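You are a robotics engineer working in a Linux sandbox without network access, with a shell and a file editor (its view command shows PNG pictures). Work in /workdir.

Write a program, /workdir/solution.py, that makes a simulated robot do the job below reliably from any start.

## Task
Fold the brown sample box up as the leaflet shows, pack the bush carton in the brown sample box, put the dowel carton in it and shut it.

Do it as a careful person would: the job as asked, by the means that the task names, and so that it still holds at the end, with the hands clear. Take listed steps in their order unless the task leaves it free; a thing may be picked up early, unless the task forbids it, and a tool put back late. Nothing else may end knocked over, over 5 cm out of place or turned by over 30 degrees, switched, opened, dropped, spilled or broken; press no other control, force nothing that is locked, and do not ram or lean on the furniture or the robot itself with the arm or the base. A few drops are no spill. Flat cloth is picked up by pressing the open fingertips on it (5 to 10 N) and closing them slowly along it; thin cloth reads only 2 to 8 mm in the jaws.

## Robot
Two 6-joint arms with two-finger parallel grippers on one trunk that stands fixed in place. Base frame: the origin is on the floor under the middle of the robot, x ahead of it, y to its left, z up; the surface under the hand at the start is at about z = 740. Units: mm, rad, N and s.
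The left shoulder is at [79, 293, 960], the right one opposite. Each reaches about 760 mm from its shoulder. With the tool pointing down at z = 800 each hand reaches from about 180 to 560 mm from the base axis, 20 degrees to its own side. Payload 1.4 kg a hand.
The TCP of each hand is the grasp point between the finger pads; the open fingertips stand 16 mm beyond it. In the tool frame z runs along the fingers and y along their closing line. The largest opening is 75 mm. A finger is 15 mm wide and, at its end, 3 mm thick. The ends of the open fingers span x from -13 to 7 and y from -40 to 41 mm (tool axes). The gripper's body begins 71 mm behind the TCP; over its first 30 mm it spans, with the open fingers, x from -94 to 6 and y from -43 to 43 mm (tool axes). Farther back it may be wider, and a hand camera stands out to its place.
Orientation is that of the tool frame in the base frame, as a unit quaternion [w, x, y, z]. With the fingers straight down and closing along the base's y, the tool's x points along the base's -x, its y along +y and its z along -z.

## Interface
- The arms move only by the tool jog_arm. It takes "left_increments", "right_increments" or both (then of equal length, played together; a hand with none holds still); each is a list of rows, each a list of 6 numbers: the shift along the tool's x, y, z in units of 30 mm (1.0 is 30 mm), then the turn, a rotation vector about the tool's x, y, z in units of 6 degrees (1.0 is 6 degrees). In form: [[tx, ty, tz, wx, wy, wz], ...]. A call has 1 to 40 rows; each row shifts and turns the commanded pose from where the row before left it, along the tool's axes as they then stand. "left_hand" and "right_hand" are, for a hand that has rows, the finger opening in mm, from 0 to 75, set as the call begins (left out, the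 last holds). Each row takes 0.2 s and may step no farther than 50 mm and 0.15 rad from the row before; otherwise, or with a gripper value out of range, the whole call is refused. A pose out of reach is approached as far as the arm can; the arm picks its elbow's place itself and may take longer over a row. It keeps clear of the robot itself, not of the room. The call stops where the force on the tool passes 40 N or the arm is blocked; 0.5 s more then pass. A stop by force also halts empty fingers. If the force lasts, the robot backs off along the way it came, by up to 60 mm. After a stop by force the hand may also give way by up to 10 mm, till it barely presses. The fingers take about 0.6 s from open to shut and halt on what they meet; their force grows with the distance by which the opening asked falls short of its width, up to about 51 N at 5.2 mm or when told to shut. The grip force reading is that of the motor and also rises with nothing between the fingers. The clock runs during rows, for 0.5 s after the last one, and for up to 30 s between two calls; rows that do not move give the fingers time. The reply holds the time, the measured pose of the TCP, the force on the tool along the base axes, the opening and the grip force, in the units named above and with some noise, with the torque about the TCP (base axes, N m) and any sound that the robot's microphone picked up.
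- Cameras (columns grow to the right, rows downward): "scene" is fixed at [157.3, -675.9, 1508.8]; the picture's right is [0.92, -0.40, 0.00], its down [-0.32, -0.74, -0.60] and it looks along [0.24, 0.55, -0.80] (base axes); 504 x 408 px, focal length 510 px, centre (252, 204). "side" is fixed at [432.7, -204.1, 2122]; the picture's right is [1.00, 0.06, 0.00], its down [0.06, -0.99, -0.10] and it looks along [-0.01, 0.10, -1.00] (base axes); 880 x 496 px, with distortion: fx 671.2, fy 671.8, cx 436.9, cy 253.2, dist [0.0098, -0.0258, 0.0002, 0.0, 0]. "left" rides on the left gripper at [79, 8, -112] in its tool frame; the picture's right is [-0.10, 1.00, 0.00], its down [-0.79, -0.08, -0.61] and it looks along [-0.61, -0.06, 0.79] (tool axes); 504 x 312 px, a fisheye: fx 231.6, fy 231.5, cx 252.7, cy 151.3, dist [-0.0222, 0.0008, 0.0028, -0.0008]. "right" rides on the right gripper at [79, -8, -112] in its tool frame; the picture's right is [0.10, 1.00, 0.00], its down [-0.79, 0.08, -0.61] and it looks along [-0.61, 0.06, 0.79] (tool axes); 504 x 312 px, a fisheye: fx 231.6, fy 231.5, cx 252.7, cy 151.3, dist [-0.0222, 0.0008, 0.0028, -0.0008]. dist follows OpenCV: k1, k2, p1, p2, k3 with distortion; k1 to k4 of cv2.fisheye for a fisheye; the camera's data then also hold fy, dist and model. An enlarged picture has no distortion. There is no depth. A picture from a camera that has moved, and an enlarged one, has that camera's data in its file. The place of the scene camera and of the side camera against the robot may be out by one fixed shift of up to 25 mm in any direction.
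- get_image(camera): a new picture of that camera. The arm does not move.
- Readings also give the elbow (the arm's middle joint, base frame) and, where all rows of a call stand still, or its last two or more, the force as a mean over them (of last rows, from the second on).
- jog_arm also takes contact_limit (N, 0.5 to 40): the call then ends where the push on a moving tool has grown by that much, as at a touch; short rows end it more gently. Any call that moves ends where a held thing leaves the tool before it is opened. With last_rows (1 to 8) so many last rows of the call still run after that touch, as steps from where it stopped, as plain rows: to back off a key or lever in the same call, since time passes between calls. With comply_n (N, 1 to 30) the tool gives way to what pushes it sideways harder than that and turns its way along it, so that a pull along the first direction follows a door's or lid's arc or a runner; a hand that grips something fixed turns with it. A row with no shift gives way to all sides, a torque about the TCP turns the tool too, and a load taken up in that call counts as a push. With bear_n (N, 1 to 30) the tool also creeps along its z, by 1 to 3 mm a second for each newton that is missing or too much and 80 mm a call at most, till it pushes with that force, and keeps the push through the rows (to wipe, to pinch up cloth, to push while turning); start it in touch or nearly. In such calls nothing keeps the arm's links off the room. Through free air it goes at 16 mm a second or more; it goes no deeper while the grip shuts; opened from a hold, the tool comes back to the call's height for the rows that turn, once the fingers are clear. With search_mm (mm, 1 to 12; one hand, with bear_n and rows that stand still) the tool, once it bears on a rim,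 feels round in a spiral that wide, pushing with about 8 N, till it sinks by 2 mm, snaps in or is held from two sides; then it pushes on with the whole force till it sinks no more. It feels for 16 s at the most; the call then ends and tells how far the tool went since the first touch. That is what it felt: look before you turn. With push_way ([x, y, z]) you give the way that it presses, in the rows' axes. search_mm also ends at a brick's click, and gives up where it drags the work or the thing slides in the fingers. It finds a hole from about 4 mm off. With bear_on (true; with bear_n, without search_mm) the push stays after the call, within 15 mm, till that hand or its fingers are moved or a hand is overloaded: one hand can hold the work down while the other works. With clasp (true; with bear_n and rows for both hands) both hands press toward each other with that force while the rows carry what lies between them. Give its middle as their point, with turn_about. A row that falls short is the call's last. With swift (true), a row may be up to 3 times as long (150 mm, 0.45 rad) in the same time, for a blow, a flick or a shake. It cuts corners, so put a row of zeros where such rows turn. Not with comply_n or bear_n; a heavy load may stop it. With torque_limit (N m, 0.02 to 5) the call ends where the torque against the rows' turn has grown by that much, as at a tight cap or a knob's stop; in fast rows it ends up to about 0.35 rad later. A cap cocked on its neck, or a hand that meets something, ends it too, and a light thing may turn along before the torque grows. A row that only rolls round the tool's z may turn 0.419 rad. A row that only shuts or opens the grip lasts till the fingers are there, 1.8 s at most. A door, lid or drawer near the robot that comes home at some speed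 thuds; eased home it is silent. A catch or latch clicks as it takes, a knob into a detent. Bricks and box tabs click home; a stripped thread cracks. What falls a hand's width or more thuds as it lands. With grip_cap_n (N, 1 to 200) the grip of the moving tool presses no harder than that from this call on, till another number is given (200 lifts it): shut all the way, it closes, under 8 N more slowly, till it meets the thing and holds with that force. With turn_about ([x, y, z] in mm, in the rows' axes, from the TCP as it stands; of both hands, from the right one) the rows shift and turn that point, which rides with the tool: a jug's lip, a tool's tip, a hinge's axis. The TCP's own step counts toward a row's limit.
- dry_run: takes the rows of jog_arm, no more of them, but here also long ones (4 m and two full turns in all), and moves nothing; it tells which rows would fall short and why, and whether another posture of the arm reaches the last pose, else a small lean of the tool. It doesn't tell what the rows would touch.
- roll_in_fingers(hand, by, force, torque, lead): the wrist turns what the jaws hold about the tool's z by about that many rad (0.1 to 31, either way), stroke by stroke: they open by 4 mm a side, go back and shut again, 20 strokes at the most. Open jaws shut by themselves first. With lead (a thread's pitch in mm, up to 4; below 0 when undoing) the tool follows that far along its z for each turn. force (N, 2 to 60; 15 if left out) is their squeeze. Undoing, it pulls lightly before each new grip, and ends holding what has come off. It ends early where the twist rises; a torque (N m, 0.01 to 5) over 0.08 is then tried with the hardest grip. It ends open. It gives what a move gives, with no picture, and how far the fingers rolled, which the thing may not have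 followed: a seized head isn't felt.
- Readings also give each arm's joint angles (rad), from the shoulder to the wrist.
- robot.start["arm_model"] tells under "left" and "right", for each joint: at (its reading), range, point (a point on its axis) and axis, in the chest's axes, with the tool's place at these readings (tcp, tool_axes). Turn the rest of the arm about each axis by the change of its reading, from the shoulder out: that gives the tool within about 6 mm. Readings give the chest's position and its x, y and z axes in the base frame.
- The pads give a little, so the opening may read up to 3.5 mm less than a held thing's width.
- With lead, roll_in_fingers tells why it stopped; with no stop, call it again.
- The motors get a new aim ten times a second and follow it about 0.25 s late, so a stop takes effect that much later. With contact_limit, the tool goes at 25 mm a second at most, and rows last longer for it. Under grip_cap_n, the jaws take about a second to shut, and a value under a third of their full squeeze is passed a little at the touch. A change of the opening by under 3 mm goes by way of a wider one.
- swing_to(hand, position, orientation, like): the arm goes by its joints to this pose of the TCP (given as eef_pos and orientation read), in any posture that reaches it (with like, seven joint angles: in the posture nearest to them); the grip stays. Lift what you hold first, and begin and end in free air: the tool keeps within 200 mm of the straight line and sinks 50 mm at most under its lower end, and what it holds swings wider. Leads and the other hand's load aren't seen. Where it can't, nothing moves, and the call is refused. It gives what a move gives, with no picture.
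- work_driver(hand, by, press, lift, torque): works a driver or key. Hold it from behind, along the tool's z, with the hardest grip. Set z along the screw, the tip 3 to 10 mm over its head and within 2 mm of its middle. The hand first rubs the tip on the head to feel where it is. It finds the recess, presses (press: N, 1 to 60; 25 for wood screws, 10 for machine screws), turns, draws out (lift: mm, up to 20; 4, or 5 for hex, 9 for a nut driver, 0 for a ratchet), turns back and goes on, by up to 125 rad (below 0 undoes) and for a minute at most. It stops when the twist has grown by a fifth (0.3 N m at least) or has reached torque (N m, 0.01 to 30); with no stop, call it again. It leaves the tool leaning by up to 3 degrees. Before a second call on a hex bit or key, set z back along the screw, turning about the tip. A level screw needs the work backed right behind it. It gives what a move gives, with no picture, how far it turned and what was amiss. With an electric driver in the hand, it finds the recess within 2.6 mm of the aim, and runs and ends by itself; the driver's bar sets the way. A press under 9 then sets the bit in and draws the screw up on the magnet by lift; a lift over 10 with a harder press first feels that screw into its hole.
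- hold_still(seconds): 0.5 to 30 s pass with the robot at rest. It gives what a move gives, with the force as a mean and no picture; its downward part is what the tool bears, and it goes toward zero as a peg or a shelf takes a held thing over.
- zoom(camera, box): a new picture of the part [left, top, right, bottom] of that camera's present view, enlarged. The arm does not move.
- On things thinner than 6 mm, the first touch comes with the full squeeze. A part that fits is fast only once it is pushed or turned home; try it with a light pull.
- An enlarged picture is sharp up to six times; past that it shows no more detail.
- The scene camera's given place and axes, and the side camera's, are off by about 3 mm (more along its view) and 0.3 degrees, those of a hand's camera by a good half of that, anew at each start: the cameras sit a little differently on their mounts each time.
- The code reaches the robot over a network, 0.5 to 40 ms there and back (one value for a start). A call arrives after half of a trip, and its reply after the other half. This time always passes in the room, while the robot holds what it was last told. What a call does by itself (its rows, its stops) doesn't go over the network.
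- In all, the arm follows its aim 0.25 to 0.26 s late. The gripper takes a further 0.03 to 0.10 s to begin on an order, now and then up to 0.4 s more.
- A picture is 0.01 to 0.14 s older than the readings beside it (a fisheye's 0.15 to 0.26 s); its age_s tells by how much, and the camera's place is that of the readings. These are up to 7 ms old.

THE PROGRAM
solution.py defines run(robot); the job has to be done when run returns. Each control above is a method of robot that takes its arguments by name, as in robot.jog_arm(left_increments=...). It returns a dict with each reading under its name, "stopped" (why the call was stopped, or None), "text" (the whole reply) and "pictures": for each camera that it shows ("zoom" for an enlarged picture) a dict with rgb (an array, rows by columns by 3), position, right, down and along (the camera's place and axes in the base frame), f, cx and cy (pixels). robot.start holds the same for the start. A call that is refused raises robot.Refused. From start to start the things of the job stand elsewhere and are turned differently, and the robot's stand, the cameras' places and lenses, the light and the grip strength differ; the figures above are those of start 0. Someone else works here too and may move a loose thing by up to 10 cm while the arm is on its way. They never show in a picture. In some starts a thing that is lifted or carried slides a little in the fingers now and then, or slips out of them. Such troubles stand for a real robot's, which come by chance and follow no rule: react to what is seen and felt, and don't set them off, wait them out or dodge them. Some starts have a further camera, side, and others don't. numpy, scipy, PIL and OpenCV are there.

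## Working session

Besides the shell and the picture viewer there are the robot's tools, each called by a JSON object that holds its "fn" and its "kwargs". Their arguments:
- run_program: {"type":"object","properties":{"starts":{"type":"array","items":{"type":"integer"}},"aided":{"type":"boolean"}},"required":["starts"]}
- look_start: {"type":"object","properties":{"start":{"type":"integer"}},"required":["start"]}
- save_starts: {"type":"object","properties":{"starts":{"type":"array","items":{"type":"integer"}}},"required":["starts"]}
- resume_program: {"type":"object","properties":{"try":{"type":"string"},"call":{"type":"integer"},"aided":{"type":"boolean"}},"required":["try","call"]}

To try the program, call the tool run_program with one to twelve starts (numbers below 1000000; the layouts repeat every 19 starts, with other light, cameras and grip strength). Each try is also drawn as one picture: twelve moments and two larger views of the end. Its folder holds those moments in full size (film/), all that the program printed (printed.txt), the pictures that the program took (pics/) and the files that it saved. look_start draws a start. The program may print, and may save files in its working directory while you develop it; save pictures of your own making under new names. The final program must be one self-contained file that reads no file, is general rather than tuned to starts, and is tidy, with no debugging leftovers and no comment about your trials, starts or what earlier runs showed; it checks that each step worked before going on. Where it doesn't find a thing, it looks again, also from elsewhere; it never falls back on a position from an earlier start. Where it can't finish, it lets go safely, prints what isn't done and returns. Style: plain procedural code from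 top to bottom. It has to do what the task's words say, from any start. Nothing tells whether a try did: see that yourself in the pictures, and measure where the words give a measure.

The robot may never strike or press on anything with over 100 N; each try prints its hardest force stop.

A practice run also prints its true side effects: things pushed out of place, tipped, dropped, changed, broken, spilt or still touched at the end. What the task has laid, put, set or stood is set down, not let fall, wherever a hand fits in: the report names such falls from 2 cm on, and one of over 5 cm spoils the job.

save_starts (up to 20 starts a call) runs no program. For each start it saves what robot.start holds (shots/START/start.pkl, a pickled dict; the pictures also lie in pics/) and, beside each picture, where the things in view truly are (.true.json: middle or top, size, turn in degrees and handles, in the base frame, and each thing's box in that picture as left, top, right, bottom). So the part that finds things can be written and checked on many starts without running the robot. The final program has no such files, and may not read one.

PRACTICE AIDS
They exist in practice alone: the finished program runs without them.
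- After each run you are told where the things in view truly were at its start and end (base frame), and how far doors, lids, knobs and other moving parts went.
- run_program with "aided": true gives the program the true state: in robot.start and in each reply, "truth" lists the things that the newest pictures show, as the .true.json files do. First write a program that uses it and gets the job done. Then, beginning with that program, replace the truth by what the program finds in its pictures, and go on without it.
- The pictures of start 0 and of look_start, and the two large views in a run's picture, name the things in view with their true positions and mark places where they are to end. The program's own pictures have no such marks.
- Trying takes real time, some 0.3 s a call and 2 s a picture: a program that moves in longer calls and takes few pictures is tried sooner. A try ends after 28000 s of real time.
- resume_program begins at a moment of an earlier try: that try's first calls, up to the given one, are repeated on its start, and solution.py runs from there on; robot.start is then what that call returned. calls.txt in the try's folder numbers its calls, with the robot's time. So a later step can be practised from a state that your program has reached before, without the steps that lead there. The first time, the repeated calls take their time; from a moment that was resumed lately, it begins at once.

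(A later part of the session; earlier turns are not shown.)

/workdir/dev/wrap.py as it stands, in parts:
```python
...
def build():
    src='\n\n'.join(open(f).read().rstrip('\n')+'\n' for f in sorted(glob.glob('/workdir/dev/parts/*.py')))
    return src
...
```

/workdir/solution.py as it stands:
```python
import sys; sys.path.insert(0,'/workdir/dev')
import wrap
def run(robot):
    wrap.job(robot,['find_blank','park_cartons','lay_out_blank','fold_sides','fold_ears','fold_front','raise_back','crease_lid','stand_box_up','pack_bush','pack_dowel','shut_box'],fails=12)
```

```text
truly, parts that move: brown sample box right side turns from 90 (shut) to 0 (open) degrees: -0 at the start, -0 to 138.9 on the way, 89.6 at the end; brown sample box right front ear turns from 90 (shut) to 0 (open) degrees: -0 at the start, -6.5 to 137.1 on the way, 89.6 at the end; brown sample box front wall turns from 90 (shut) to 0 (open) degrees: -0 at the start, -1.4 to 91.1 on the way, 89.6 at the end; brown sample box wall top turns from 90 (shut) to 0 (open) degrees: -0 at the start, -0.7 to 80.8 on the way, 79.9 at the end; brown sample box inner wall turns from 90 (shut) to 0 (open) degrees: -0 at the start, -0.1 to 122.5 on the way, 99.3 at the end; brown sample box right back ear turns from 90 (shut) to 0 (open) degrees: 0 at the start, -6.6 to 150.8 on the way, 89.6 at the end; brown sample box back wall turns from 90 (shut) to 0 (open) degrees: -0 at the start, -1.4 to 90.5 on the way, 89.5 at the end; brown sample box left side turns from 90 (shut) to 0 (open) degrees: -0 at the start, -0 to 141.7 on the way, 89.6 at the end
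== find_blank True call 12 t9 [356 -63 197]
== park_cartons True call 22 t25 [356 -63 197]
== lay_out_blank True call 61 t78 [342 -36 184]
== fold_sides True call 242 t400 [421 -23 172]
== fold_ears True call 363 t637 [373 -18 178]
  [394] ['roll_front', 'lock_front'] heard: click, click
== fold_front True call 401 t730 [373 -18 178]
== raise_back True call 431 t812 [375 -13 179]
== crease_lid True call 653 t1198 [378  -6 178]
== stand_box_up True call 676 t1260 [378  -3 178]
== pack_bush True call 691 t1285 [378  -3 178]
== pack_dowel True call 706 t1308 [378  -3 178]
== shut_box True call 738 t1367 [378  -4 177]
wall 950 near side:90 far side:90 near front ear:90 far front ear:90 front:90 top:80 inner:99 back:90 lid:93 near wing:90 far wing:88 flap:87

start 104: the program ran to its end; ended at 1335 s after 756 calls; force stops 0; side effects: none; picture: runs/093_start104/film.png
truly, at the start (base frame, mm): brown sample box middle [319.0, -74.0, 741.0], turned 158.0 degrees; bush carton middle [435.0, 225.0, 748.0], turned -29.0 degrees; brown sample box inside top [318.0, -76.0, 743.0], turned 158.0 degrees; dowel carton middle [587.0, 306.0, 748.0], turned -99.0 degrees; brown sample box right side middle [209.0, -30.0, 741.0], turned to -0.0 degrees (shut 90.0, open 0.0); brown sample box back wall middle [280.0, -171.0, 741.0], turned to -0.0 degrees (shut 90.0, open 0.0); brown sample box right back ear middle [170.0, -125.0, 741.0], turned to 0.0 degrees (shut 90.0, open 0.0); brown sample box front wall middle [358.0, 22.0, 741.0], turned to -0.0 degrees (shut 90.0, open 0.0); brown sample box right front ear middle [247.0, 65.0, 741.0], turned to -0.0 degrees (shut 90.0, open 0.0); brown sample box left side middle [429.0, -119.0, 741.0],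 turned to -0.0 degrees (shut 90.0, open 0.0); brown sample box lid middle [242.0, -263.0, 741.0], turned to -0.0 degrees (shut 90.0, open 0.0); brown sample box wall top middle [370.0, 51.0, 741.0], turned to -0.0 degrees (shut 90.0, open 0.0); brown sample box left back ear middle [391.0, -214.0, 741.0], turned to 0.0 degrees (shut 90.0, open 0.0); brown sample box right lid wing middle [141.0, -225.0, 741.0], turned to 0.0 degrees (shut 90.0, open 0.0); brown sample box inner wall middle [381.0, 79.0, 741.0], turned to -0.0 degrees (shut 90.0, open 0.0); brown sample box left front ear middle [468.0, -24.0, 741.0], turned to -0.0 degrees (shut 90.0, open 0.0)
truly, at the end (base frame, mm): brown sample box middle [376.0, -14.0, 741.0], turned 177.0 degrees; bush carton middle [409.0, -14.0, 751.0], turned -92.0 degrees; brown sample box inside top [376.0, -16.0, 743.0], turned 177.0 degrees; dowel carton middle [341.0, -9.0, 751.0], turned 87.0 degrees; brown sample box wall top middle [379.0, 59.0, 797.0], turned to 78.8 degrees (shut 90.0, open 0.0); brown sample box front wall middle [379.0, 63.0, 769.0], turned to 89.6 degrees (shut 90.0, open 0.0); brown sample box inner wall middle [379.0, 56.0, 771.0], turned to 100.3 degrees (shut 90.0, open 0.0); brown sample box lid flap middle [379.0, 52.0, 767.0], turned to 87.4 degrees (shut 90.0, open 0.0); brown sample box right front ear middle [317.0, 62.0, 769.0], turned to 89.6 degrees (shut 90.0, open 0.0); brown sample box left front ear middle [441.0, 57.0, 769.0], turned to 89.6 degrees (shut 90.0, open 0.0); brown sample box lid middle [376.0, -19.0, 793.0], turned to 92.7 degrees (shut 90.0, open 0.0); brown sample box right lid wing middle [288.0, -13.0, 772.0], turned to 89.1 degrees (shut 90.0, open 0.0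); brown sample box right side middle [284.0, -10.0, 769.0], turned to 89.5 degrees (shut 90.0, open 0.0); brown sample box left lid wing middle [463.0, -21.0, 772.0], turned to 88.1 degrees (shut 90.0, open 0.0); brown sample box left side middle [467.0, -18.0, 769.0], turned to 89.6 degrees (shut 90.0, open 0.0); brown sample box back wall middle [372.0, -91.0, 769.0], turned to 89.8 degrees (shut 90.0, open 0.0)
truly, parts that move: brown sample box right side turns from 90 (shut) to 0 (open) degrees: -0 at the start, -0 to 140.6 on the way, 89.5 at the end; brown sample box back wall turns from 90 (shut) to 0 (open) degrees: -0 at the start, -1.5 to 90.5 on the way, 89.8 at the end; brown sample box right back ear turns from 90 (shut) to 0 (open) degrees: 0 at the start, -9.2 to 151.1 on the way, 89.6 at the end; brown sample box front wall turns from 90 (shut) to 0 (open) degrees: -0 at the start, -0.8 to 90.8 on the way, 89.6 at the end; brown sample box right front ear turns from 90 (shut) to 0 (open) degrees: -0 at the start, -9 to 136.6 on the way, 89.6 at the end; brown sample box left side turns from 90 (shut) to 0 (open) degrees: -0 at the start, -0 to 142 on the way, 89.6 at the end; brown sample box lid turns from 90 (shut) to 0 (open) degrees: -0 at the start, -3.1 to 92.7 on the way, 92.7 at the end; brown sample box wall top turns from 90 (shut) to 0 (open) degrees: -0 at the start, -0.7 to 80.7 on the way, 78.8 at the end
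== find_blank True call 12 t9 [319 -74 158]
== park_cartons True call 34 t40 [319 -74 158]
== lay_out_blank True call 73 t95 [338 -42 176]
== fold_sides True call 212 t306 [400 -23 175]
== fold_ears True call 347 t553 [378 -27 176]
  [377] ['roll_front', 'lock_front'] heard: click, click
== fold_front True call 384 t644 [378 -27 176]
== raise_back True call 414 t726 [380 -25 177]
== crease_lid True call 671 t1167 [375 -11 177]
== stand_box_up True call 694 t1228 [376 -10 178]
== pack_bush True call 709 t1247 [376 -10 178]
== pack_dowel True call 724 t1275 [376 -10 178]
== shut_box True call 756 t1335 [376 -14 177]
wall 956 near side:90 far side:90 near front ear:90 far front ear:90 front:90 top:79 inner:100 back:90 lid:93 near wing:89 far wing:88 flap:87

start 105: the program ran to its end; ended at 1405 s after 769 calls; force stops 0; side effects: none; picture: runs/093_start105/film.png
truly, at the start (base frame, mm): brown sample box middle [472.0, -41.0, 741.0], turned -177.0 degrees; bush carton middle [472.0, 280.0, 748.0], turned -159.0 degrees; brown sample box inside top [472.0, -42.0, 743.0], turned -177.0 degrees; dowel carton middle [574.0, 402.0, 748.0], turned -167.0 degrees; brown sample box lid flap middle [487.0, -338.0, 741.0], turned to 0.0 degrees (shut 90.0, open 0.0); brown sample box right lid wing middle [374.0, -252.0, 741.0], turned to 0.0 degrees (shut 90.0, open 0.0); brown sample box lid middle [482.0, -244.0, 741.0], turned to 0.0 degrees (shut 90.0, open 0.0); brown sample box left lid wing middle [590.0, -242.0, 741.0], turned to 0.0 degrees (shut 90.0, open 0.0); brown sample box right back ear middle [358.0, -149.0, 741.0], turned to 0.0 degrees (shut 90.0, open 0.0); brown sample box back wall middle [477.0, -145.0, 741.0],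 turned to -0.0 degrees (shut 90.0, open 0.0); brown sample box left back ear middle [596.0, -137.0, 741.0], turned to 0.0 degrees (shut 90.0, open 0.0)
truly, at the end (base frame, mm): brown sample box middle [379.0, -20.0, 741.0], turned 177.0 degrees; bush carton middle [411.0, -21.0, 751.0], turned 86.0 degrees; brown sample box inside top [379.0, -22.0, 743.0], turned 177.0 degrees; dowel carton middle [344.0, -14.0, 751.0], turned 86.0 degrees; brown sample box wall top middle [384.0, 53.0, 797.0], turned to 76.7 degrees (shut 90.0, open 0.0); brown sample box front wall middle [384.0, 57.0, 769.0], turned to 89.6 degrees (shut 90.0, open 0.0); brown sample box inner wall middle [384.0, 50.0, 771.0], turned to 102.4 degrees (shut 90.0, open 0.0); brown sample box lid flap middle [383.0, 46.0, 767.0], turned to 86.9 degrees (shut 90.0, open 0.0); brown sample box right front ear middle [322.0, 57.0, 769.0], turned to 89.6 degrees (shut 90.0, open 0.0); brown sample box left front ear middle [446.0, 50.0, 769.0], turned to 89.6 degrees (shut 90.0, open 0.0); brown sample box lid middle [379.0, -26.0, 793.0], turned to 93.2 degrees (shut 90.0, open 0.0); brown sample box right lid wing middle [292.0, -18.0, 772.0], turned to 90.2 degrees (shut 90.0, open 0.0); brown sample box right side middle [288.0, -14.0, 769.0], turned to 89.6 degrees (shut 90.0, open 0.0); brown sample box left lid wing middle [466.0, -28.0, 772.0], turned to 89.5 degrees (shut 90.0, open 0.0); brown sample box left side middle [471.0, -26.0, 769.0], turned to 89.6 degrees (shut 90.0, open 0.0); brown sample box back wall middle [375.0, -97.0, 769.0], turned to 89.3 degrees (shut 90.0, open 0.0)
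truly, parts that move: brown sample box lid flap turns from 90 (shut) to 0 (open) degrees: 0 at the start, 0 to 111.4 on the way, 86.9 at the end; brown sample box right lid wing turns from 90 (shut) to 0 (open) degrees: 0 at the start, 0 to 152.8 on the way, 90.2 at the end; brown sample box lid turns from 90 (shut) to 0 (open) degrees: 0 at the start, -2.4 to 93.2 on the way, 93.2 at the end; brown sample box left lid wing turns from 90 (shut) to 0 (open) degrees: 0 at the start, 0 to 150.9 on the way, 89.5 at the end; brown sample box right back ear turns from 90 (shut) to 0 (open) degrees: 0 at the start, -7 to 151.3 on the way, 89.6 at the end; brown sample box back wall turns from 90 (shut) to 0 (open) degrees: -0 at the start, -1.4 to 90.5 on the way, 89.3 at the end; brown sample box left back ear turns from 90 (shut) to 0 (open) degrees: 0 at the start, -12.6 to 153.4 on the way, 90.1 at the end; brown sample box right front ear turns from 90 (shut) to 0 (open) degrees: -0 at the start, -6.8 to 137.6 on the way, 89.6 at the end
== find_blank True call 12 t10 [472 -41 183]
== park_cartons True call 19 t25 [472 -41 183]
== lay_out_blank True call 49 t69 [349 -41 181]
== fold_sides True call 194 t317 [402 -23 173]
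== fold_ears True call 300 t531 [376 -25 175]
  [329] ['roll_front', 'lock_front'] heard: click, click
== fold_front True call 336 t623 [374 -23 177]
== raise_back True call 366 t706 [376 -23 177]
== crease_lid True call 684 t1238 [380 -18 176]
== stand_box_up True call 707 t1302 [379 -15 177]
== pack_bush True call 722 t1322 [379 -15 177]
== pack_dowel True call 737 t1344 [379 -15 177]
== shut_box True call 769 t1405 [379 -20 177]
wall 949 near side:90 far side:90 near front ear:90 far front ear:90 front:90 top:77 inner:102 back:89 lid:93 near wing:90 far wing:90 flap:87

start 106: the program ran to its end; ended at 1264 s after 715 calls; force stops 0; side effects: none; picture: runs/093_start106/film.png
truly, at the start (base frame, mm): brown sample box middle [403.0, -283.0, 741.0], turned -168.0 degrees; bush carton middle [516.0, 273.0, 748.0], turned 172.0 degrees; brown sample box inside top [403.0, -284.0, 743.0], turned -168.0 degrees; dowel carton middle [452.0, 110.0, 748.0], turned 70.0 degrees; brown sample box right front ear middle [266.0, -207.0, 741.0], turned to -0.0 degrees (shut 90.0, open 0.0); brown sample box wall top middle [375.0, -150.0, 741.0], turned to -0.0 degrees (shut 90.0, open 0.0); brown sample box inner wall middle [369.0, -121.0, 741.0], turned to -0.0 degrees (shut 90.0, open 0.0); brown sample box front wall middle [382.0, -181.0, 741.0], turned to -0.0 degrees (shut 90.0, open 0.0); brown sample box right side middle [286.0, -307.0, 741.0], turned to -0.0 degrees (shut 90.0, open 0.0); brown sample box left front ear middle [499.0, -158.0, 741.0], turned to -0.0 degrees (shut 90.0, open 0.0); brown sample box right back ear middle [308.0, -408.0, 741.0], turned to 0.0 degrees (shut 90.0, open 0.0); brown sample box left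 side middle [520.0, -258.0, 741.0], turned to -0.0 degrees (shut 90.0, open 0.0); brown sample box back wall middle [424.0, -385.0, 741.0], turned to -0.0 degrees (shut 90.0, open 0.0); brown sample box left back ear middle [541.0, -359.0, 741.0], turned to 0.0 degrees (shut 90.0, open 0.0); box leaflet middle [669.0, -179.0, 873.0], turned -91.0 degrees; brown sample box right lid wing middle [340.0, -507.0, 741.0], turned to 0.0 degrees (shut 90.0, open 0.0)
truly, at the end (base frame, mm): brown sample box middle [380.0, -10.0, 741.0], turned 177.0 degrees; bush carton middle [414.0, -9.0, 751.0], turned 87.0 degrees; brown sample box inside top [380.0, -11.0, 743.0], turned 177.0 degrees; dowel carton middle [343.0, -4.0, 751.0], turned -93.0 degrees; brown sample box wall top middle [384.0, 64.0, 797.0], turned to 79.4 degrees (shut 90.0, open 0.0); brown sample box front wall middle [384.0, 67.0, 769.0], turned to 89.6 degrees (shut 90.0, open 0.0); brown sample box inner wall middle [384.0, 60.0, 771.0], turned to 99.7 degrees (shut 90.0, open 0.0); brown sample box lid flap middle [384.0, 56.0, 767.0], turned to 87.2 degrees (shut 90.0, open 0.0); brown sample box right front ear middle [322.0, 67.0, 769.0], turned to 89.6 degrees (shut 90.0, open 0.0); brown sample box left front ear middle [446.0, 60.0, 769.0], turned to 89.6 degrees (shut 90.0, open 0.0); brown sample box lid middle [380.0, -15.0, 793.0], turned to 92.9 degrees (shut 90.0, open 0.0); brown sample box right lid wing middle [293.0, -7.0, 772.0], turned to 90.3 degrees (shut 90.0, open 0.0); brown sample box right side middle [288.0, -4.0, 769.0], turned to 89.5 degrees (shut 90.0, open 0.0); brown sample box left lid wing middle [467.0, -18.0, 772.0], turned to 88.1 degrees (shut 90.0, open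 0.0); brown sample box left side middle [471.0, -15.0, 769.0], turned to 89.6 degrees (shut 90.0, open 0.0); brown sample box back wall middle [375.0, -86.0, 769.0], turned to 89.7 degrees (shut 90.0, open 0.0)
truly, parts that move: brown sample box right front ear turns from 90 (shut) to 0 (open) degrees: -0 at the start, -6.7 to 135.8 on the way, 89.6 at the end; brown sample box wall top turns from 90 (shut) to 0 (open) degrees: -0 at the start, -3.3 to 80.8 on the way, 79.4 at the end; brown sample box inner wall turns from 90 (shut) to 0 (open) degrees: -0 at the start, -0 to 122.7 on the way, 99.7 at the end; brown sample box front wall turns from 90 (shut) to 0 (open) degrees: -0 at the start, -1.5 to 90.8 on the way, 89.6 at the end; brown sample box right side turns from 90 (shut) to 0 (open) degrees: -0 at the start, -0 to 139.3 on the way, 89.5 at the end; brown sample box left front ear turns from 90 (shut) to 0 (open) degrees: -0 at the start, -12.6 to 139.2 on the way, 89.6 at the end; brown sample box right back ear turns from 90 (shut) to 0 (open) degrees: 0 at the start, -6.7 to 150.6 on the way, 89.6 at the end; brown sample box left side turns from 90 (shut) to 0 (open) degrees: -0 at the start, -0 to 142.3 on the way, 89.6 at the end
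== find_blank True call 12 t8 [ 403 -283  192]
== park_cartons True call 32 t41 [ 403 -283  192]
== lay_out_blank True call 71 t102 [337 -39 180]
== fold_sides True call 209 t324 [396 -23 175]
== fold_ears True call 330 t554 [371 -23 178]
  [360] ['roll_front', 'lock_front'] heard: click, click
== fold_front True call 367 t646 [371 -23 178]
== raise_back True call 397 t728 [374 -20 178]
== crease_lid True call 621 t1094 [377  -7 177]
== stand_box_up True call 644 t1156 [378  -6 177]
== pack_bush True call 659 t1175 [380  -6 177]
== pack_dowel True call 683 t1204 [380  -6 177]
== shut_box True call 715 t1264 [380 -10 177]
wall 884 near side:90 far side:90 near front ear:90 far front ear:90 front:90 top:79 inner:100 back:90 lid:93 near wing:90 far wing:88 flap:87
```

```bash
cd /workdir/dev; ls parts keep; cat wrap.py; wc -l parts/*.py
```

```text
keep:
parts_075
parts_080
parts_082
parts_087
parts_088
parts_089
parts_093
solution_076.py
solution_082.py
solution_089.py

parts:
a_base.py
b_vision.py
c_setup.py
d_fold.py
e_shut.py
z_run.py
"""development wrapper: logs calls, pictures and state; not part of the final program"""
import sys,glob,copy,pickle,time,types,traceback,os
import numpy as np
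np.set_printoptions(suppress=True,linewidth=220)
def build():
    src='\n\n'.join(open(f).read().rstrip('\n')+'\n' for f in sorted(glob.glob('/workdir/dev/parts/*.py')))
    return src
def load(src=None,path='<sol>'):
    m=types.ModuleType('sol');exec(compile(src or build(),path,'exec'),m.__dict__);return m
NAMES={'right side':'near side','left side':'far side','right front ear':'near front ear','left front ear':'far front ear','right back ear':'near back ear','left back ear':'far back ear','front wall':'front','wall top':'top','inner wall':'inner','back wall':'back','lid':'lid','right lid wing':'near wing','left lid wing':'far wing','lid flap':'flap'}
def truth(t,side=1):
    """(place, angles, cartons, tilt) in the virtual world"""
    if not t: return None,{},{},0
    d={e['name']:e for e in t};ang={};P=[];Q=[]
    for k,n in NAMES.items():
        e=d.get('brown sample box '+k)
        if e is None: continue
        if side<0: n=n.replace('near','@').replace('far','near').replace('@','far')
        ang[n]=e['now']
        p={'near side':(91.5,0),'far side':(-91.5,0),'front':(0,-76.5),'back':(0,76.5)}.get(n)
        if p: P.append(p);Q.append(np.array(e['pivot'][:2])*(1,side))
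    b=d.get('brown sample box');place=None
    if b: P.append((0,0));Q.append(np.array(b['centre'][:2])*(1,side))
    if len(P)>1:
        P=np.array(P,float);P[:,1]=76.5+(P[:,1]-76.5)*np.cos(np.radians((b or {}).get('tilt',0)))
        P=np.array(P)@[1,1j];Q=np.array(Q)@[1,1j]
        y=np.angle(((Q-Q.mean())*np.conj(P-P.mean())).sum());c=Q.mean()-P.mean()*np.exp(1j*y)
        place=np.array([c.real,c.imag,np.degrees(y)%360])
    cart={n:np.array([e['centre'][0],side*e['centre'][1],side*e['yaw'],e['centre'][2],e.get('tilt',0)]) for n in ('bush','dowel') for e in [d.get(n+' carton')] if e}
    return place,ang,cart,(b or {}).get('tilt',0)
class Proxy:
    def __init__(s,robot,sol,n=0):
        s.r=robot;s.sol=sol;s.n=n;s.start=robot.start;s.Refused=robot.Refused;s.hist={};s.log=[];s.pics=[];s.marks={};s.truth=robot.start.get('truth');s.t=robot.start.get('time_s',0);s.tag=''
    def state(s): return {k:(v if k in('start','arm','sets') else copy.deepcopy(v)) for k,v in vars(s.sol.S).items() if k not in('robot','reply')}
    def __getattr__(s,name):
        def call(**a):
            S=s.sol.S;s.hist[s.n]=s.state()
            r=getattr(s.r,name)(**a);s.n+=1;s.t=r.get('time_s',s.t);s.truth=r.get('truth',s.truth)
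            st=[f.name for f in traceback.extract_stack()[:-1] if f.filename.endswith('sol.py')]
            e=dict(n=s.n,name=name,args={k:(v if not k.endswith('ments') else len(v)) for k,v in a.items()},r={k:v for k,v in r.items() if k!='pictures'},stack=st,tag=s.tag)
            s.log.append(e)
            for k,p in r.get('pictures',{}).items(): s.pics.append(dict(n=s.n,cam=a.get('camera'),pic=p,stack=st))
            extra=[l for l in r['text'].split('\n') if l and not l.startswith(('left_','right_','time_s','chest','left joints','right joints','stops so far','truth'))]
            if extra and name!='get_image' and name!='zoom' and 'left the tool' not in extra[0]: print(f'  [{s.n}] {st[-4:-2]}',' | '.join(extra)[:170])
            return r
        return call
    def save(s):
        s.hist[s.n]=s.state()
        pickle.dump(dict(hist=s.hist,log=s.log,pics=s.pics,marks=s.marks),open('dev.pkl','wb'))
def folder(run): return glob.glob(f'/workdir/runs/{run:03d}_*')[0]
def data(run): return pickle.load(open(folder(run)+'/dev.pkl','rb'))
def setup(robot):
    src=build();path=os.path.abspath('sol.py');open(path,'w').write(src);sol=load(src,path)
    return sol,Proxy(robot,sol)
def say(*a): print(*a,file=open('notes.txt','a'))
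def instrument(m,P):
    """print what the program believes beside the truth"""
    S=m.S;look=m.look;choose=m.choose
    def short(n): return ''.join(w[0] for w in n.split()[:-1])+n.split()[-1][:4]
    def tr(): return truth(P.truth,S.side)
    def lk(h,*u):
        t=time.time();ok=look(h,*u);p,a,c,tilt=tr()
        d='' if p is None else ' d'+str(((S.place-p+180)%360-180).round(1))
        say(f'{P.n} t{P.t:.0f} look {h[0]}',ok if not ok else '',S.place.round().astype(int),d,' '.join(f"{short(n)} {S.angles[n]:.0f}/{a.get(n,float('nan')):.0f}" for n in m.PANELS if n in u or (n in a and abs(a[n]-S.angles[n])>4)),f'tilt{tilt}'*(tilt>1),'T'*bool(S.angles.get('tipped')))
        return ok
    m.look=lk
    sc=m.see_carton
    def see(h,name,hover):
        ok=sc(h,name,hover);c=tr()[2].get(name);p=S.cartons[name]
        say(f'{P.n} t{P.t:.0f} carton',name,h[0],ok,p.round().astype(int),'' if c is None else ((p-c[:3]+90)%180-90).round(1));return ok
    m.see_carton=see
    def ch(h,path,options,*a,**k):
        r=choose(h,path,options,*a,**k);who=traceback.extract_stack()[-2].name
        if not who.startswith('way_to') and (r[1]<5 or P.verbose): say('  choose',who,h[0],r[0],round(r[1]))
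        return r
    m.choose=ch;P.verbose=False
class Abort(Exception): pass
def job(robot,steps,resume=None,extra=None,fails=2):
    """steps: names of step functions (or (name,args)); resume: (run, step name or call number)"""
    m,P=setup(robot);S=m.S;t0=time.time();instrument(m,P);m.P=P
    try:
        if resume:
            d=data(resume[0],robot) ;n=d['marks'].get(resume[1],resume[1]);vars(S).update(copy.deepcopy(d['hist'][n] if n not in d.get('at',{}) else d['at'][n]))
            S.angles.setdefault('tipped',False);S.robot=P;S.reply=robot.start;P.n=n;P.hist={k:v for k,v in d['hist'].items() if k<=n};P.marks={k:v for k,v in d['marks'].items() if v<=n}
        else: m.begin(P)
        if extra: extra(m,P)
        rt=m.retreat;cnt=[0]
        def retreat():
            cnt[0]+=1
            if cnt[0]>fails: raise Abort()
            rt()
        m.retreat=retreat
        for name in steps:
            P.marks[name]=P.n
            ok=name(m,P) if callable(name) else m.attempt(getattr(m,name))
            if callable(name): del P.marks[name]
            p,a,c,_=truth(P.truth,S.side)
            print(f"== {getattr(name,'__name__',name)} {ok} call {P.n} t{P.t:.0f}",'' if p is None else p.round().astype(int))
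            if ok is False: break
        print('wall',round(time.time()-t0),' '.join(f'{k}:{v:.0f}' for k,v in truth(P.truth,S.side)[1].items()))
    except Abort: print('ABORT',P.n)
    finally: P.save()
def data(run,robot=None):
    fs=glob.glob(f'/workdir/runs/{run:03d}_*') if isinstance(run,int) else glob.glob(f'/workdir/runs/{run}')
    if len(fs)>1: fs=[f for f in fs if f.split('_')[-1]==os.getcwd().split('_')[-1]]
    return pickle.load(open(fs[0]+'/dev.pkl','rb'))
  445 parts/a_base.py
  253 parts/b_vision.py
  416 parts/c_setup.py
  332 parts/d_fold.py
  232 parts/e_shut.py
   41 parts/z_run.py
 1719 total
```

```bash
cd /workdir/dev; python3 -c "import wrap;open('/workdir/solution.py','w').write(wrap.build())"; cd /workdir; python3 -m py_compile solution.py && echo ok; awk 'length>120' solution.py | wc -l; grep -n "open(\|pickle\|truth\|import " solution.py; python3 -m pyflakes solution.py 2>&1 | head; cp solution.py dev/keep/solution_094.py; wc solution.py; diff -r dev/parts dev/keep/parts_093 && echo same
```

```text
ok
0
8:import re
9:from itertools import accumulate, product
10:from types import SimpleNamespace
12:import cv2
13:import numpy as np
14:from scipy.optimize import least_squares
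15:from scipy.spatial.transform import Rotation
python3.13: No module named pyflakes
 1729 10160 77048 solution.py
same
```

```bash
cd /workdir; sed -n 1,460p solution.py
```

```text
"""Fold the brown sample box, pack the bush carton and the dowel carton in it, and shut it.

Lengths are in mm, forces in N, hinge and tool angles in degrees, joint angles in rad.
The box frame lies on the table under the middle of the base: +y toward the lid, +x toward the robot.
The steps are written for a lid that points to the robot's right. If it points to the left, readings
and orders are mirrored (S.side = -1), so that the hands swap their parts.
"""
import re
from itertools import accumulate, product
from types import SimpleNamespace

import cv2
import numpy as np
from scipy.optimize import least_squares
from scipy.spatial.transform import Rotation

S = SimpleNamespace()
TABLE = 740
HANDS = ('left', 'right')
OTHER = {'left': 'right', 'right': 'left'}
JOINTS = [0, 1, 3, 4, 5, 6]
STIFFNESS = np.array([80, 80, 80, 10, 10, 10.0])
TIP = (0, 0, 16)
CAMERA = (84, 0, -118)
FULL_GRIP = 200

# Spread of an arm's errors: joint zeros, place of its foot, sag, place and turn of its camera.
ARM_SPREAD = np.r_[[.015] * 3, [.045] * 3, [15] * 3, .0003, .001, .001, [.005] * 3, [1.5] * 3, [.003] * 3]

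SIDES = ('near side', 'far side')
CARTONS = {'bush': (85, 48, 17), 'dowel': (75, 46, 17)}
SIDE = np.array([(91.5, -73.8), (146.8, -73.8), (146.8, 73.8), (91.5, 73.8)])
EAR = np.array([(94.6, 73.3), (144.8, 73.3), (144.8, 112.5), (135, 133.2), (94.6, 133.2)])
WING = np.array([(87, 138.2), (93.5, 139.8), (100.5, 143.3), (109, 150), (117, 158.3), (126, 172.5),
                 (134.2, 189.5), (134.2, 249.6), (87, 268.3)])


def whole(half):
    """The outline whose half at +x is given."""
    return np.r_[half, np.array(half)[::-1] * (-1, 1)]


# The blank. name: (panel it hangs on, point on the crease, direction of the crease, outline)
PANELS = {
    'base': (None, (0, 76.5), (-1, 0), whole([(91.5, -76.5), (91.5, 76.5)])),
    'near side': ('base', (91.5, 0), (0, -1), SIDE),
    'far side': ('base', (-91.5, 0), (0, 1), SIDE[::-1] * (-1, 1)),
    'near front ear': ('near side', (0, -73.3), (-1, 0), EAR[::-1] * (1, -1)),
    'far front ear': ('far side', (0, -73.3), (-1, 0), -EAR),
    'near back ear': ('near side', (0, 73.3), (1, 0), EAR),
    'far back ear': ('far side', (0, 73.3), (1, 0), EAR[::-1] * (-1, 1)),
    'front': ('base', (0, -76.5), (-1, 0), whole([(92.8, -132.2), (92.8, -76.5)])),
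    'top': ('front', (0, -131.5), (-1, 0), whole([(88.7, -138.4), (88.7, -131.5)])),
    'inner': ('top', (0, -138.4), (-1, 0), whole([(33, -192.1), (34.7, -195), (65.8, -195), (67.5, -192.1),
                                                  (86, -192.1), (88.6, -138.4)])),
    'back': ('base', (0, 76.5), (1, 0), whole([(91.5, 76.5), (91.5, 132.2)])),
    'lid': ('back', (0, 131.7), (1, 0), whole([(87.7, 131.7), (87.7, 275)])),
    'near wing': ('lid', (87, 0), (0, -1), WING),
    'far wing': ('lid', (-87, 0), (0, 1), WING[::-1] * (-1, 1)),
    'flap': ('lid', (0, 274.8), (1, 0), whole([(82.3, 274.8), (70.3, 321.5)])),
}


# ---------------------------------------------------------------- geometry

def pose(R=np.eye(3), p=(0, 0, 0)):
    T = np.eye(4)
    T[:3, :3], T[:3, 3] = R, p
    return T


def rot(vector):
    return cv2.Rodrigues(np.asarray(vector, float))[0]


def spin(x=0, y=0, z=0):
    return rot(np.radians([x, y, z]))


def rotvec(R):
    v = np.array([R[2, 1] - R[1, 2], R[0, 2] - R[2, 0], R[1, 0] - R[0, 1]]) / 2
    sine = np.linalg.norm(v)
    return v * np.arctan2(sine, (R[0, 0] + R[1, 1] + R[2, 2] - 1) / 2) / max(sine, 1e-12)


def inv(T):
    return pose(T[:3, :3].T, -T[:3, :3].T @ T[:3, 3])


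def apply(T, points):
    return np.asarray(points, float) @ T[:3, :3].T + T[:3, 3]


def difference(A, B):
    """Shift and turn from pose A to pose B, in the axes of A."""
    D = inv(A) @ B
    return np.r_[D[:3, 3], rotvec(D[:3, :3])]


def between(A, B, t):
    d = difference(A, B) * t
    return A @ pose(rot(d[3:]), d[:3])


def raised(T, height):
    return pose(p=(0, 0, height)) @ T


def on_table(x, y, yaw):
    return pose(spin(z=yaw), (x, y, TABLE))


def place_of(T):
    return np.array([T[0, 3], T[1, 3], np.degrees(np.arctan2(T[1, 0], T[0, 0])) % 360])


def hinge(axis, point, degrees):
    R = rot(np.radians(degrees) * np.asarray(axis))
    return pose(R, point - R @ point)


def panel_frames(angles):
    """A box that is tipped lies on its back wall and lid; its base then stands at the back wall's angle."""
    angles = {**angles, 'base': angles['back']} if angles.get('tipped') else angles
    frames = {None: np.eye(4)}
    for name, (parent, point, axis, _) in PANELS.items():
        frames[name] = frames[parent]
        if angles.get(name):
            frames[name] = frames[parent] @ hinge((*axis, 0), (*point, 1.5), angles[name])
    return frames


def facing(azimuth, pitch=0, roll=0):
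    """Fingers down and the camera toward this azimuth; with pitch > 0 the fingertips lead that way."""
    return spin(z=azimuth) @ spin(y=-pitch) @ spin(x=roll) @ np.diag([1, -1, -1])


def at(R, point, tip=TIP):
    """The tool pose that brings this point of the tool to that place."""
    return pose(R, point - R @ tip)


def push(T, force=(0, 0, 0), tip=TIP):
    """A waypoint: a tool pose, and the force (base axes) to exert at a point of the tool."""
    return T, np.r_[force, np.cross(T[:3, :3] @ tip, force) / 1000]


# ---------------------------------------------------------------- the arms

def real(hand):
    return hand if S.side > 0 else OTHER[hand]


def mirrored(T):
    M = np.diag([1, S.side, 1, 1])
    return M @ T @ M


def reading(hand, name):
    return S.reply[f'{real(hand)}_{name}']


def read_pose(hand):
    R = Rotation.from_quat(np.roll(reading(hand, 'orientation'), -1)).as_matrix()
    return mirrored(pose(R, reading(hand, 'eef_pos')))


def load_arms(side):
    S.side = side
    S.arm, S.error, S.command, S.goal, S.joints, S.bias, S.settled = ({} for _ in range(7))
    for hand in HANDS:
        model = S.start['arm_model'][real(hand)]
        chest = np.array(S.start['chest position'])
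        points = (np.array(model['point'])[JOINTS] + chest) * (1, side, 1)
        axes = np.array(model['axis'])[JOINTS] * (side, 1, side)
        axes /= np.linalg.norm(axes, axis=1, keepdims=True)
        twists = np.zeros((6, 4, 4))
        twists[:, :3, :3] = np.cross(np.eye(3), axes[:, None])
        twists[:, :3, 3] = np.cross(points, axes)
        u, _, vt = np.linalg.svd(np.array(model['tool_axes']).T)
        low, high = np.array(model['range'])[JOINTS].T
        S.arm[hand] = SimpleNamespace(at=np.array(model['at'])[JOINTS], low=low, high=high, points=points,
                                      axes=axes, twists=twists, tool=mirrored(pose(u @ vt, model['tcp'] + chest)))
        S.error[hand] = np.zeros(21)
        restart(hand)


def forward(hand, q):
    """Tool pose, points on the joint axes, and the axes, by the robot's own model."""
    arm = S.arm[hand]
    d = (q - arm.at)[:, None, None]
    steps = np.eye(4) + np.sin(d) * arm.twists + (1 - np.cos(d)) * (arm.twists @ arm.twists)
    F = np.array(list(accumulate(steps, np.matmul)))
    R = F[:, :3, :3]
    return F[-1] @ arm.tool, (R @ arm.points[..., None])[..., 0] + F[:, :3, 3], (R @ arm.axes[..., None])[..., 0]


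def jacobian(T, points, axes):
    return np.c_[np.cross(axes, T[:3, 3] - points), axes].T


def inverse(hand, goal, q):
    arm = S.arm[hand]
    weight = np.array([1, 1, 1, 200, 200, 200])
    for _ in range(40):
        T, points, axes = forward(hand, q)
        miss = weight * np.r_[goal[:3, 3] - T[:3, 3], rotvec(goal[:3, :3] @ T[:3, :3].T)]
        if np.linalg.norm(miss) < 0.05:
            break
        J = weight[:, None] * jacobian(T, points, axes)
        d = np.linalg.solve(J.T @ J + 25 * np.eye(6), J.T @ miss)
        q = q + d * min(1, 0.5 / abs(d).max())
        q[[2, 4]] = np.clip(q, arm.low, arm.high)[[2, 4]]
        q[5] = (q[5] + np.pi) % (2 * np.pi) - np.pi
    return q, np.linalg.norm(miss)


def gravity(hand, q):
    """The torque that the arm's own weight puts on each joint."""
    T, points, axes = forward(hand, q)
    centres = np.r_[(points[1:5] + points[2:]) / 2, [apply(T, (-40, 0, -90))]]
    weights = np.triu(np.ones((6, 5)), -1) * (1.47, 0.98, 0.47, 0.4, 0.55) * 9.81
    lever = weights @ centres - weights.sum(1, keepdims=True) * points
    return (lever[:, 0] * axes[:, 1] - lever[:, 1] * axes[:, 0]) / 1000


def true_pose(hand, q, error=None):
    """Where the tool really is at these joint readings."""
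    e = S.error[hand] if error is None else error
    return pose(p=e[6:9]) @ forward(hand, q + e[:6] + e[9:15] * gravity(hand, q))[0]


def solve(hand, goal, q):
    """Joint readings at which the tool really is at the goal, and by how much it falls short."""
    e, arm = S.error[hand], S.arm[hand]
    q, miss = inverse(hand, pose(p=-e[6:9]) @ goal, q + e[:6])
    q = q - e[:6] - e[9:15] * gravity(hand, q - e[:6])
    return q, miss + 200 * abs(q - np.clip(q, arm.low, arm.high)).sum()


def read_joints(hand):
    return inverse(hand, read_pose(hand), np.array(reading(hand, 'joint angles'))[JOINTS])[0]


def where(hand):
    return true_pose(hand, read_joints(hand))


def restart(hand):
    """Go on from the measured pose, as the robot does after a stop."""
    S.command[hand], S.joints[hand] = read_pose(hand), read_joints(hand)
    S.goal[hand], S.bias[hand], S.settled[hand] = push(where(hand)), np.zeros(6), 0


def settle(hand):
    """The robot's commanded pose is not told, but in free air the readings scatter round it."""
    S.settled[hand] += 1
    S.command[hand] = between(S.command[hand], read_pose(hand), max(1 / S.settled[hand], 0.15))


def give(hand, q, wrench):
    """How far beyond q the soft joints must be sent so that the tool exerts this wrench."""
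    return jacobian(*forward(hand, q)).T @ (wrench / (1000, 1000, 1000, 1, 1, 1)) / STIFFNESS


def trim(hand, share=1.0):
    """Add what the joints still lack to the orders that follow."""
    S.bias[hand] = S.bias[hand] + share * (S.joints[hand] - read_joints(hand))


def pieces(A, B, step, turn):
    d = difference(A, B)
    return int(np.ceil(max(1, np.linalg.norm(d[:3]) / step, np.degrees(np.linalg.norm(d[3:])) / turn)))


def waypoints(path):
    return [w if isinstance(w, tuple) else push(w) for w in (path if isinstance(path, list) else [path])]


def refined(hand, path, step, turn):
    (A, a), rows = S.goal[hand], []
    for B, b in waypoints(path):
        n = max(pieces(A, B, step, turn), int(np.ceil(np.linalg.norm((b - a)[:3]) / 2)))
        rows += [(between(A, B, t), a + (b - a) * t) for t in np.arange(1, n + 1) / n]
        A, a = B, b
    return rows


def plan_rows(ways, slack):
    """For each row: its waypoint's number, and each hand's increments, command and joints."""
    rows, command, joints = [], dict(S.command), dict(S.joints)
    for k, goals in enumerate(zip(*ways.values())):
        aims = {}
        for hand, (T, wrench) in zip(ways, goals):
            joints[hand], miss = solve(hand, T, joints[hand])
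            if miss > slack:
                raise RuntimeError(f'the {real(hand)} hand cannot reach its goal')
            q = joints[hand] + give(hand, joints[hand], wrench) + S.bias[hand]
            aims[hand] = forward(hand, np.clip(q, S.arm[hand].low + 0.01, S.arm[hand].high - 0.01))[0]
        for left in range(max(pieces(command[hand], aims[hand], 48, 8.4) for hand in ways), 0, -1):
            row = {}
            for hand in ways:
                T = between(command[hand], aims[hand], 1 / left)
                d = difference(mirrored(command[hand]), mirrored(T))
                row[hand] = (np.r_[d[:3] / 30, np.degrees(d[3:]) / 6].tolist(), T, joints[hand])
                command[hand] = T
            rows.append((k, row))
    return rows


def play(ways, options, slack):
    """Send the rows. Where the robot stops, return the waypoint's number and the reason."""
    rows = plan_rows(ways, slack)
    for first in range(0, len(rows), 40):
        part = rows[first:first + 40]
        orders = {f'{real(hand)}_increments': [row[hand][0] for _, row in part] for hand in ways}
        S.reply = S.robot.jog_arm(**orders, **options)
        k, row = part[-1]
        for hand in ways:
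            (_, S.command[hand], S.joints[hand]), S.goal[hand] = row[hand], ways[hand][k]
        if S.reply['stopped']:
            number = re.search(r'row (\d+)', S.reply['stopped'])
            return part[min(int(number[1]), len(part)) - 1 if number else -1][0], S.reply['stopped']
        if 'out of reach' in S.reply['text']:
            return k, 'a row fell short'
    return None


def take_stop(reason):
    """After a stop both arms go on from where they are. Card that slides in the fingers stops them harmlessly."""
    bias = dict(S.bias)
    for hand in HANDS:
        restart(hand)
    if 'left the tool' not in reason:
        raise RuntimeError(reason)
    S.bias = bias


def move(paths, grip=None, cap=None, step=25, turn=7, still=0, slack=12):
    """Move each hand through its waypoints; the fingers begin to move as the call begins."""
    ways = {hand: refined(hand, path, step, turn) for hand, path in paths.items()}
    options = {f'{real(hand)}_hand': float(np.clip(w, 0, 75)) for hand, w in (grip or {}).items()}
    if cap:
        options['grip_cap_n'] = cap
    for _ in range(4):
        n = max(map(len, ways.values())) + still
        ways = {hand: way + way[-1:] * (n - len(way)) for hand, way in ways.items()}
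        stop = play(ways, options, slack)
        if not stop:
            return
        ways = {hand: ways[hand][stop[0]:] if hand in ways else [S.goal[hand]] for hand in HANDS}
        still = 0
        take_stop(stop[1])
    raise RuntimeError(stop[1])


def fingers(hand, width, cap=None):
    """Open or shut the fingers with the arms at rest."""
    orders = {f'{real(hand)}_increments': [[0] * 6], f'{real(hand)}_hand': float(np.clip(width, 0, 75))}
    S.reply = S.robot.jog_arm(**orders, **({'grip_cap_n': cap} if cap else {}))
    if S.reply['stopped']:
        goals = dict(S.goal)
        take_stop(S.reply['stopped'])
        move(goals)


def wait(seconds):
    S.reply = S.robot.hold_still(seconds=seconds)


def off_shoulder(hand, T):
    """The pose, shifted outward as far as the camera needs to swing past the arm's own shoulder."""
    outward = (apply(T, CAMERA) - S.arm[hand].points[0]) * (1, 1, 0)
    return pose(p=outward * max(0, 115 / np.linalg.norm(outward) - 1)) @ T


def travel(goals, grip=None, still=0):
    """Through free air by the joints, never under the straight line's height, with the grip cap lifted."""
    paths = {}
    for hand, goal in goals.items():
        q0, z0 = S.joints[hand], S.goal[hand][0][2, 3]
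        q1, miss = solve(hand, goal, solve(hand, goal, q0)[0])
        if miss > 1:
            q1 = solve(hand, goal, solve(hand, goal, S.arm[hand].at)[0])[0]
        n = int(np.ceil(abs(q1 - q0).max() / 0.12))
        poses = [(true_pose(hand, q0 + (q1 - q0) * k / n), z0 + (goal[2, 3] - z0) * k / n) for k in range(1, n)]
        paths[hand] = [off_shoulder(hand, raised(T, max(0, z - T[2, 3]))) for T, z in poses] + [goal]
    move(paths, grip, FULL_GRIP if grip else None, step=45, turn=8.2, still=still)
    for hand in goals:
        settle(hand)


def homeward(hand, point):
    """The azimuth from this point to the hand's shoulder."""
    d = S.arm[hand].points[0] - point
    return np.degrees(np.arctan2(d[1], d[0]))


def span(hand, point):
    return np.linalg.norm((S.arm[hand].points[0] - point)[:2])


def leaning(hand, point, lean, twist=0):
    """Fingertips on this point, the hand leaning toward its shoulder."""
    return at(facing(homeward(hand, point), -lean) @ spin(z=-twist), point)


def spheres(hand, q):
    """Centres and radii of spheres round the gripper's body, its camera and the arm."""
    T, points, _ = forward(hand, q)
    body = [(x, y, -86, 16) for x in (-79, -56, -32, -9) for y in (-28, 0, 28)]
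    body += [(-45, 0, z, 32) for z in (-125, -145, -165)] + [(*CAMERA, 22)]
    body = np.array(body + [(x, 0, -123, 10) for x in range(0, 70, 15)], float)
    links = np.r_[np.linspace(points[4], points[3], 4), np.linspace(points[3], points[2], 9)]
    return np.r_[apply(T, body[:, :3]), links], np.r_[body[:, 3], [42] * 4, [34] * 9]


def margin(hand, path, alone=False):
    """About how many mm there are to spare on these waypoints: to joint limits, robot, table and other hand."""
    arm, q, spare = S.arm[hand], S.joints[hand], []
    others, their_radii = spheres(OTHER[hand], S.joints[OTHER[hand]])
    for T, wrench in waypoints(path):
        q, miss = solve(hand, T, solve(hand, T, q)[0])
        if miss > 1:
            return -100 - miss
        sent = q + give(hand, q, wrench)
        centres, radii = spheres(hand, sent)
        beside_trunk = abs(centres[:, 2] - 830) < 40 + radii
        spare += [200 * min(*(np.minimum(q, sent) - arm.low), *(arm.high - np.maximum(q, sent))) - 10,
                  np.min((centres[:, 0] - radii)[beside_trunk], initial=999) - 190]
        centres, radii = spheres(hand, q)
        spare.append((centres[:, 2] - radii).min() - TABLE + 5)
        if not alone:
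            spare.append((np.linalg.norm(centres[:, None] - others, axis=2) - radii[:, None] - their_radii).min() - 28)
    return min(spare)


def choose(hand, path, options, enough=8, alone=False):
    """The first of the options whose path(*option) has enough margin, else the best; and that margin."""
    tried = []
    for option in options:
        tried.append((margin(hand, path(*option), alone), option))
        if tried[-1][0] >= enough:
            break
    return max(tried, key=lambda t: t[0])[::-1]


# ---------------------------------------------------------------- seeing

def snap(hand):
    """A picture of the hand's camera. tint is 0 for grey and 0.5 for card; each carton's paint is 1 in its own map.
    card is 1 on card, -1 on the table, and 0 on what may hide the box: dark things and the cartons."""
    lens = S.robot.get_image(camera=real(hand))['pictures'][real(hand)]
    rgb = cv2.GaussianBlur(lens['rgb'].astype('f4'), (0, 0), 0.7) + 6
    hues, light = np.log(rgb) @ np.float32([[1, -0.6], [0, 1], [-1, -0.4]]), rgb.mean(-1)
    tint, yellow = cv2.split(hues - S.grey.setdefault(real(hand), np.median(hues[light > np.median(light)], 0)))
    bright = light > 0.5 * np.percentile(light, 85)
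    paint = {'bush': -tint / 0.8, 'dowel': np.minimum(yellow / 0.28, tint)}
    card = ((abs(tint - 0.52) < 0.27) & (yellow < 0.08)).astype('f4') - (bright & (abs(tint + 0.05) < 0.25))
    for image in paint.values():
```

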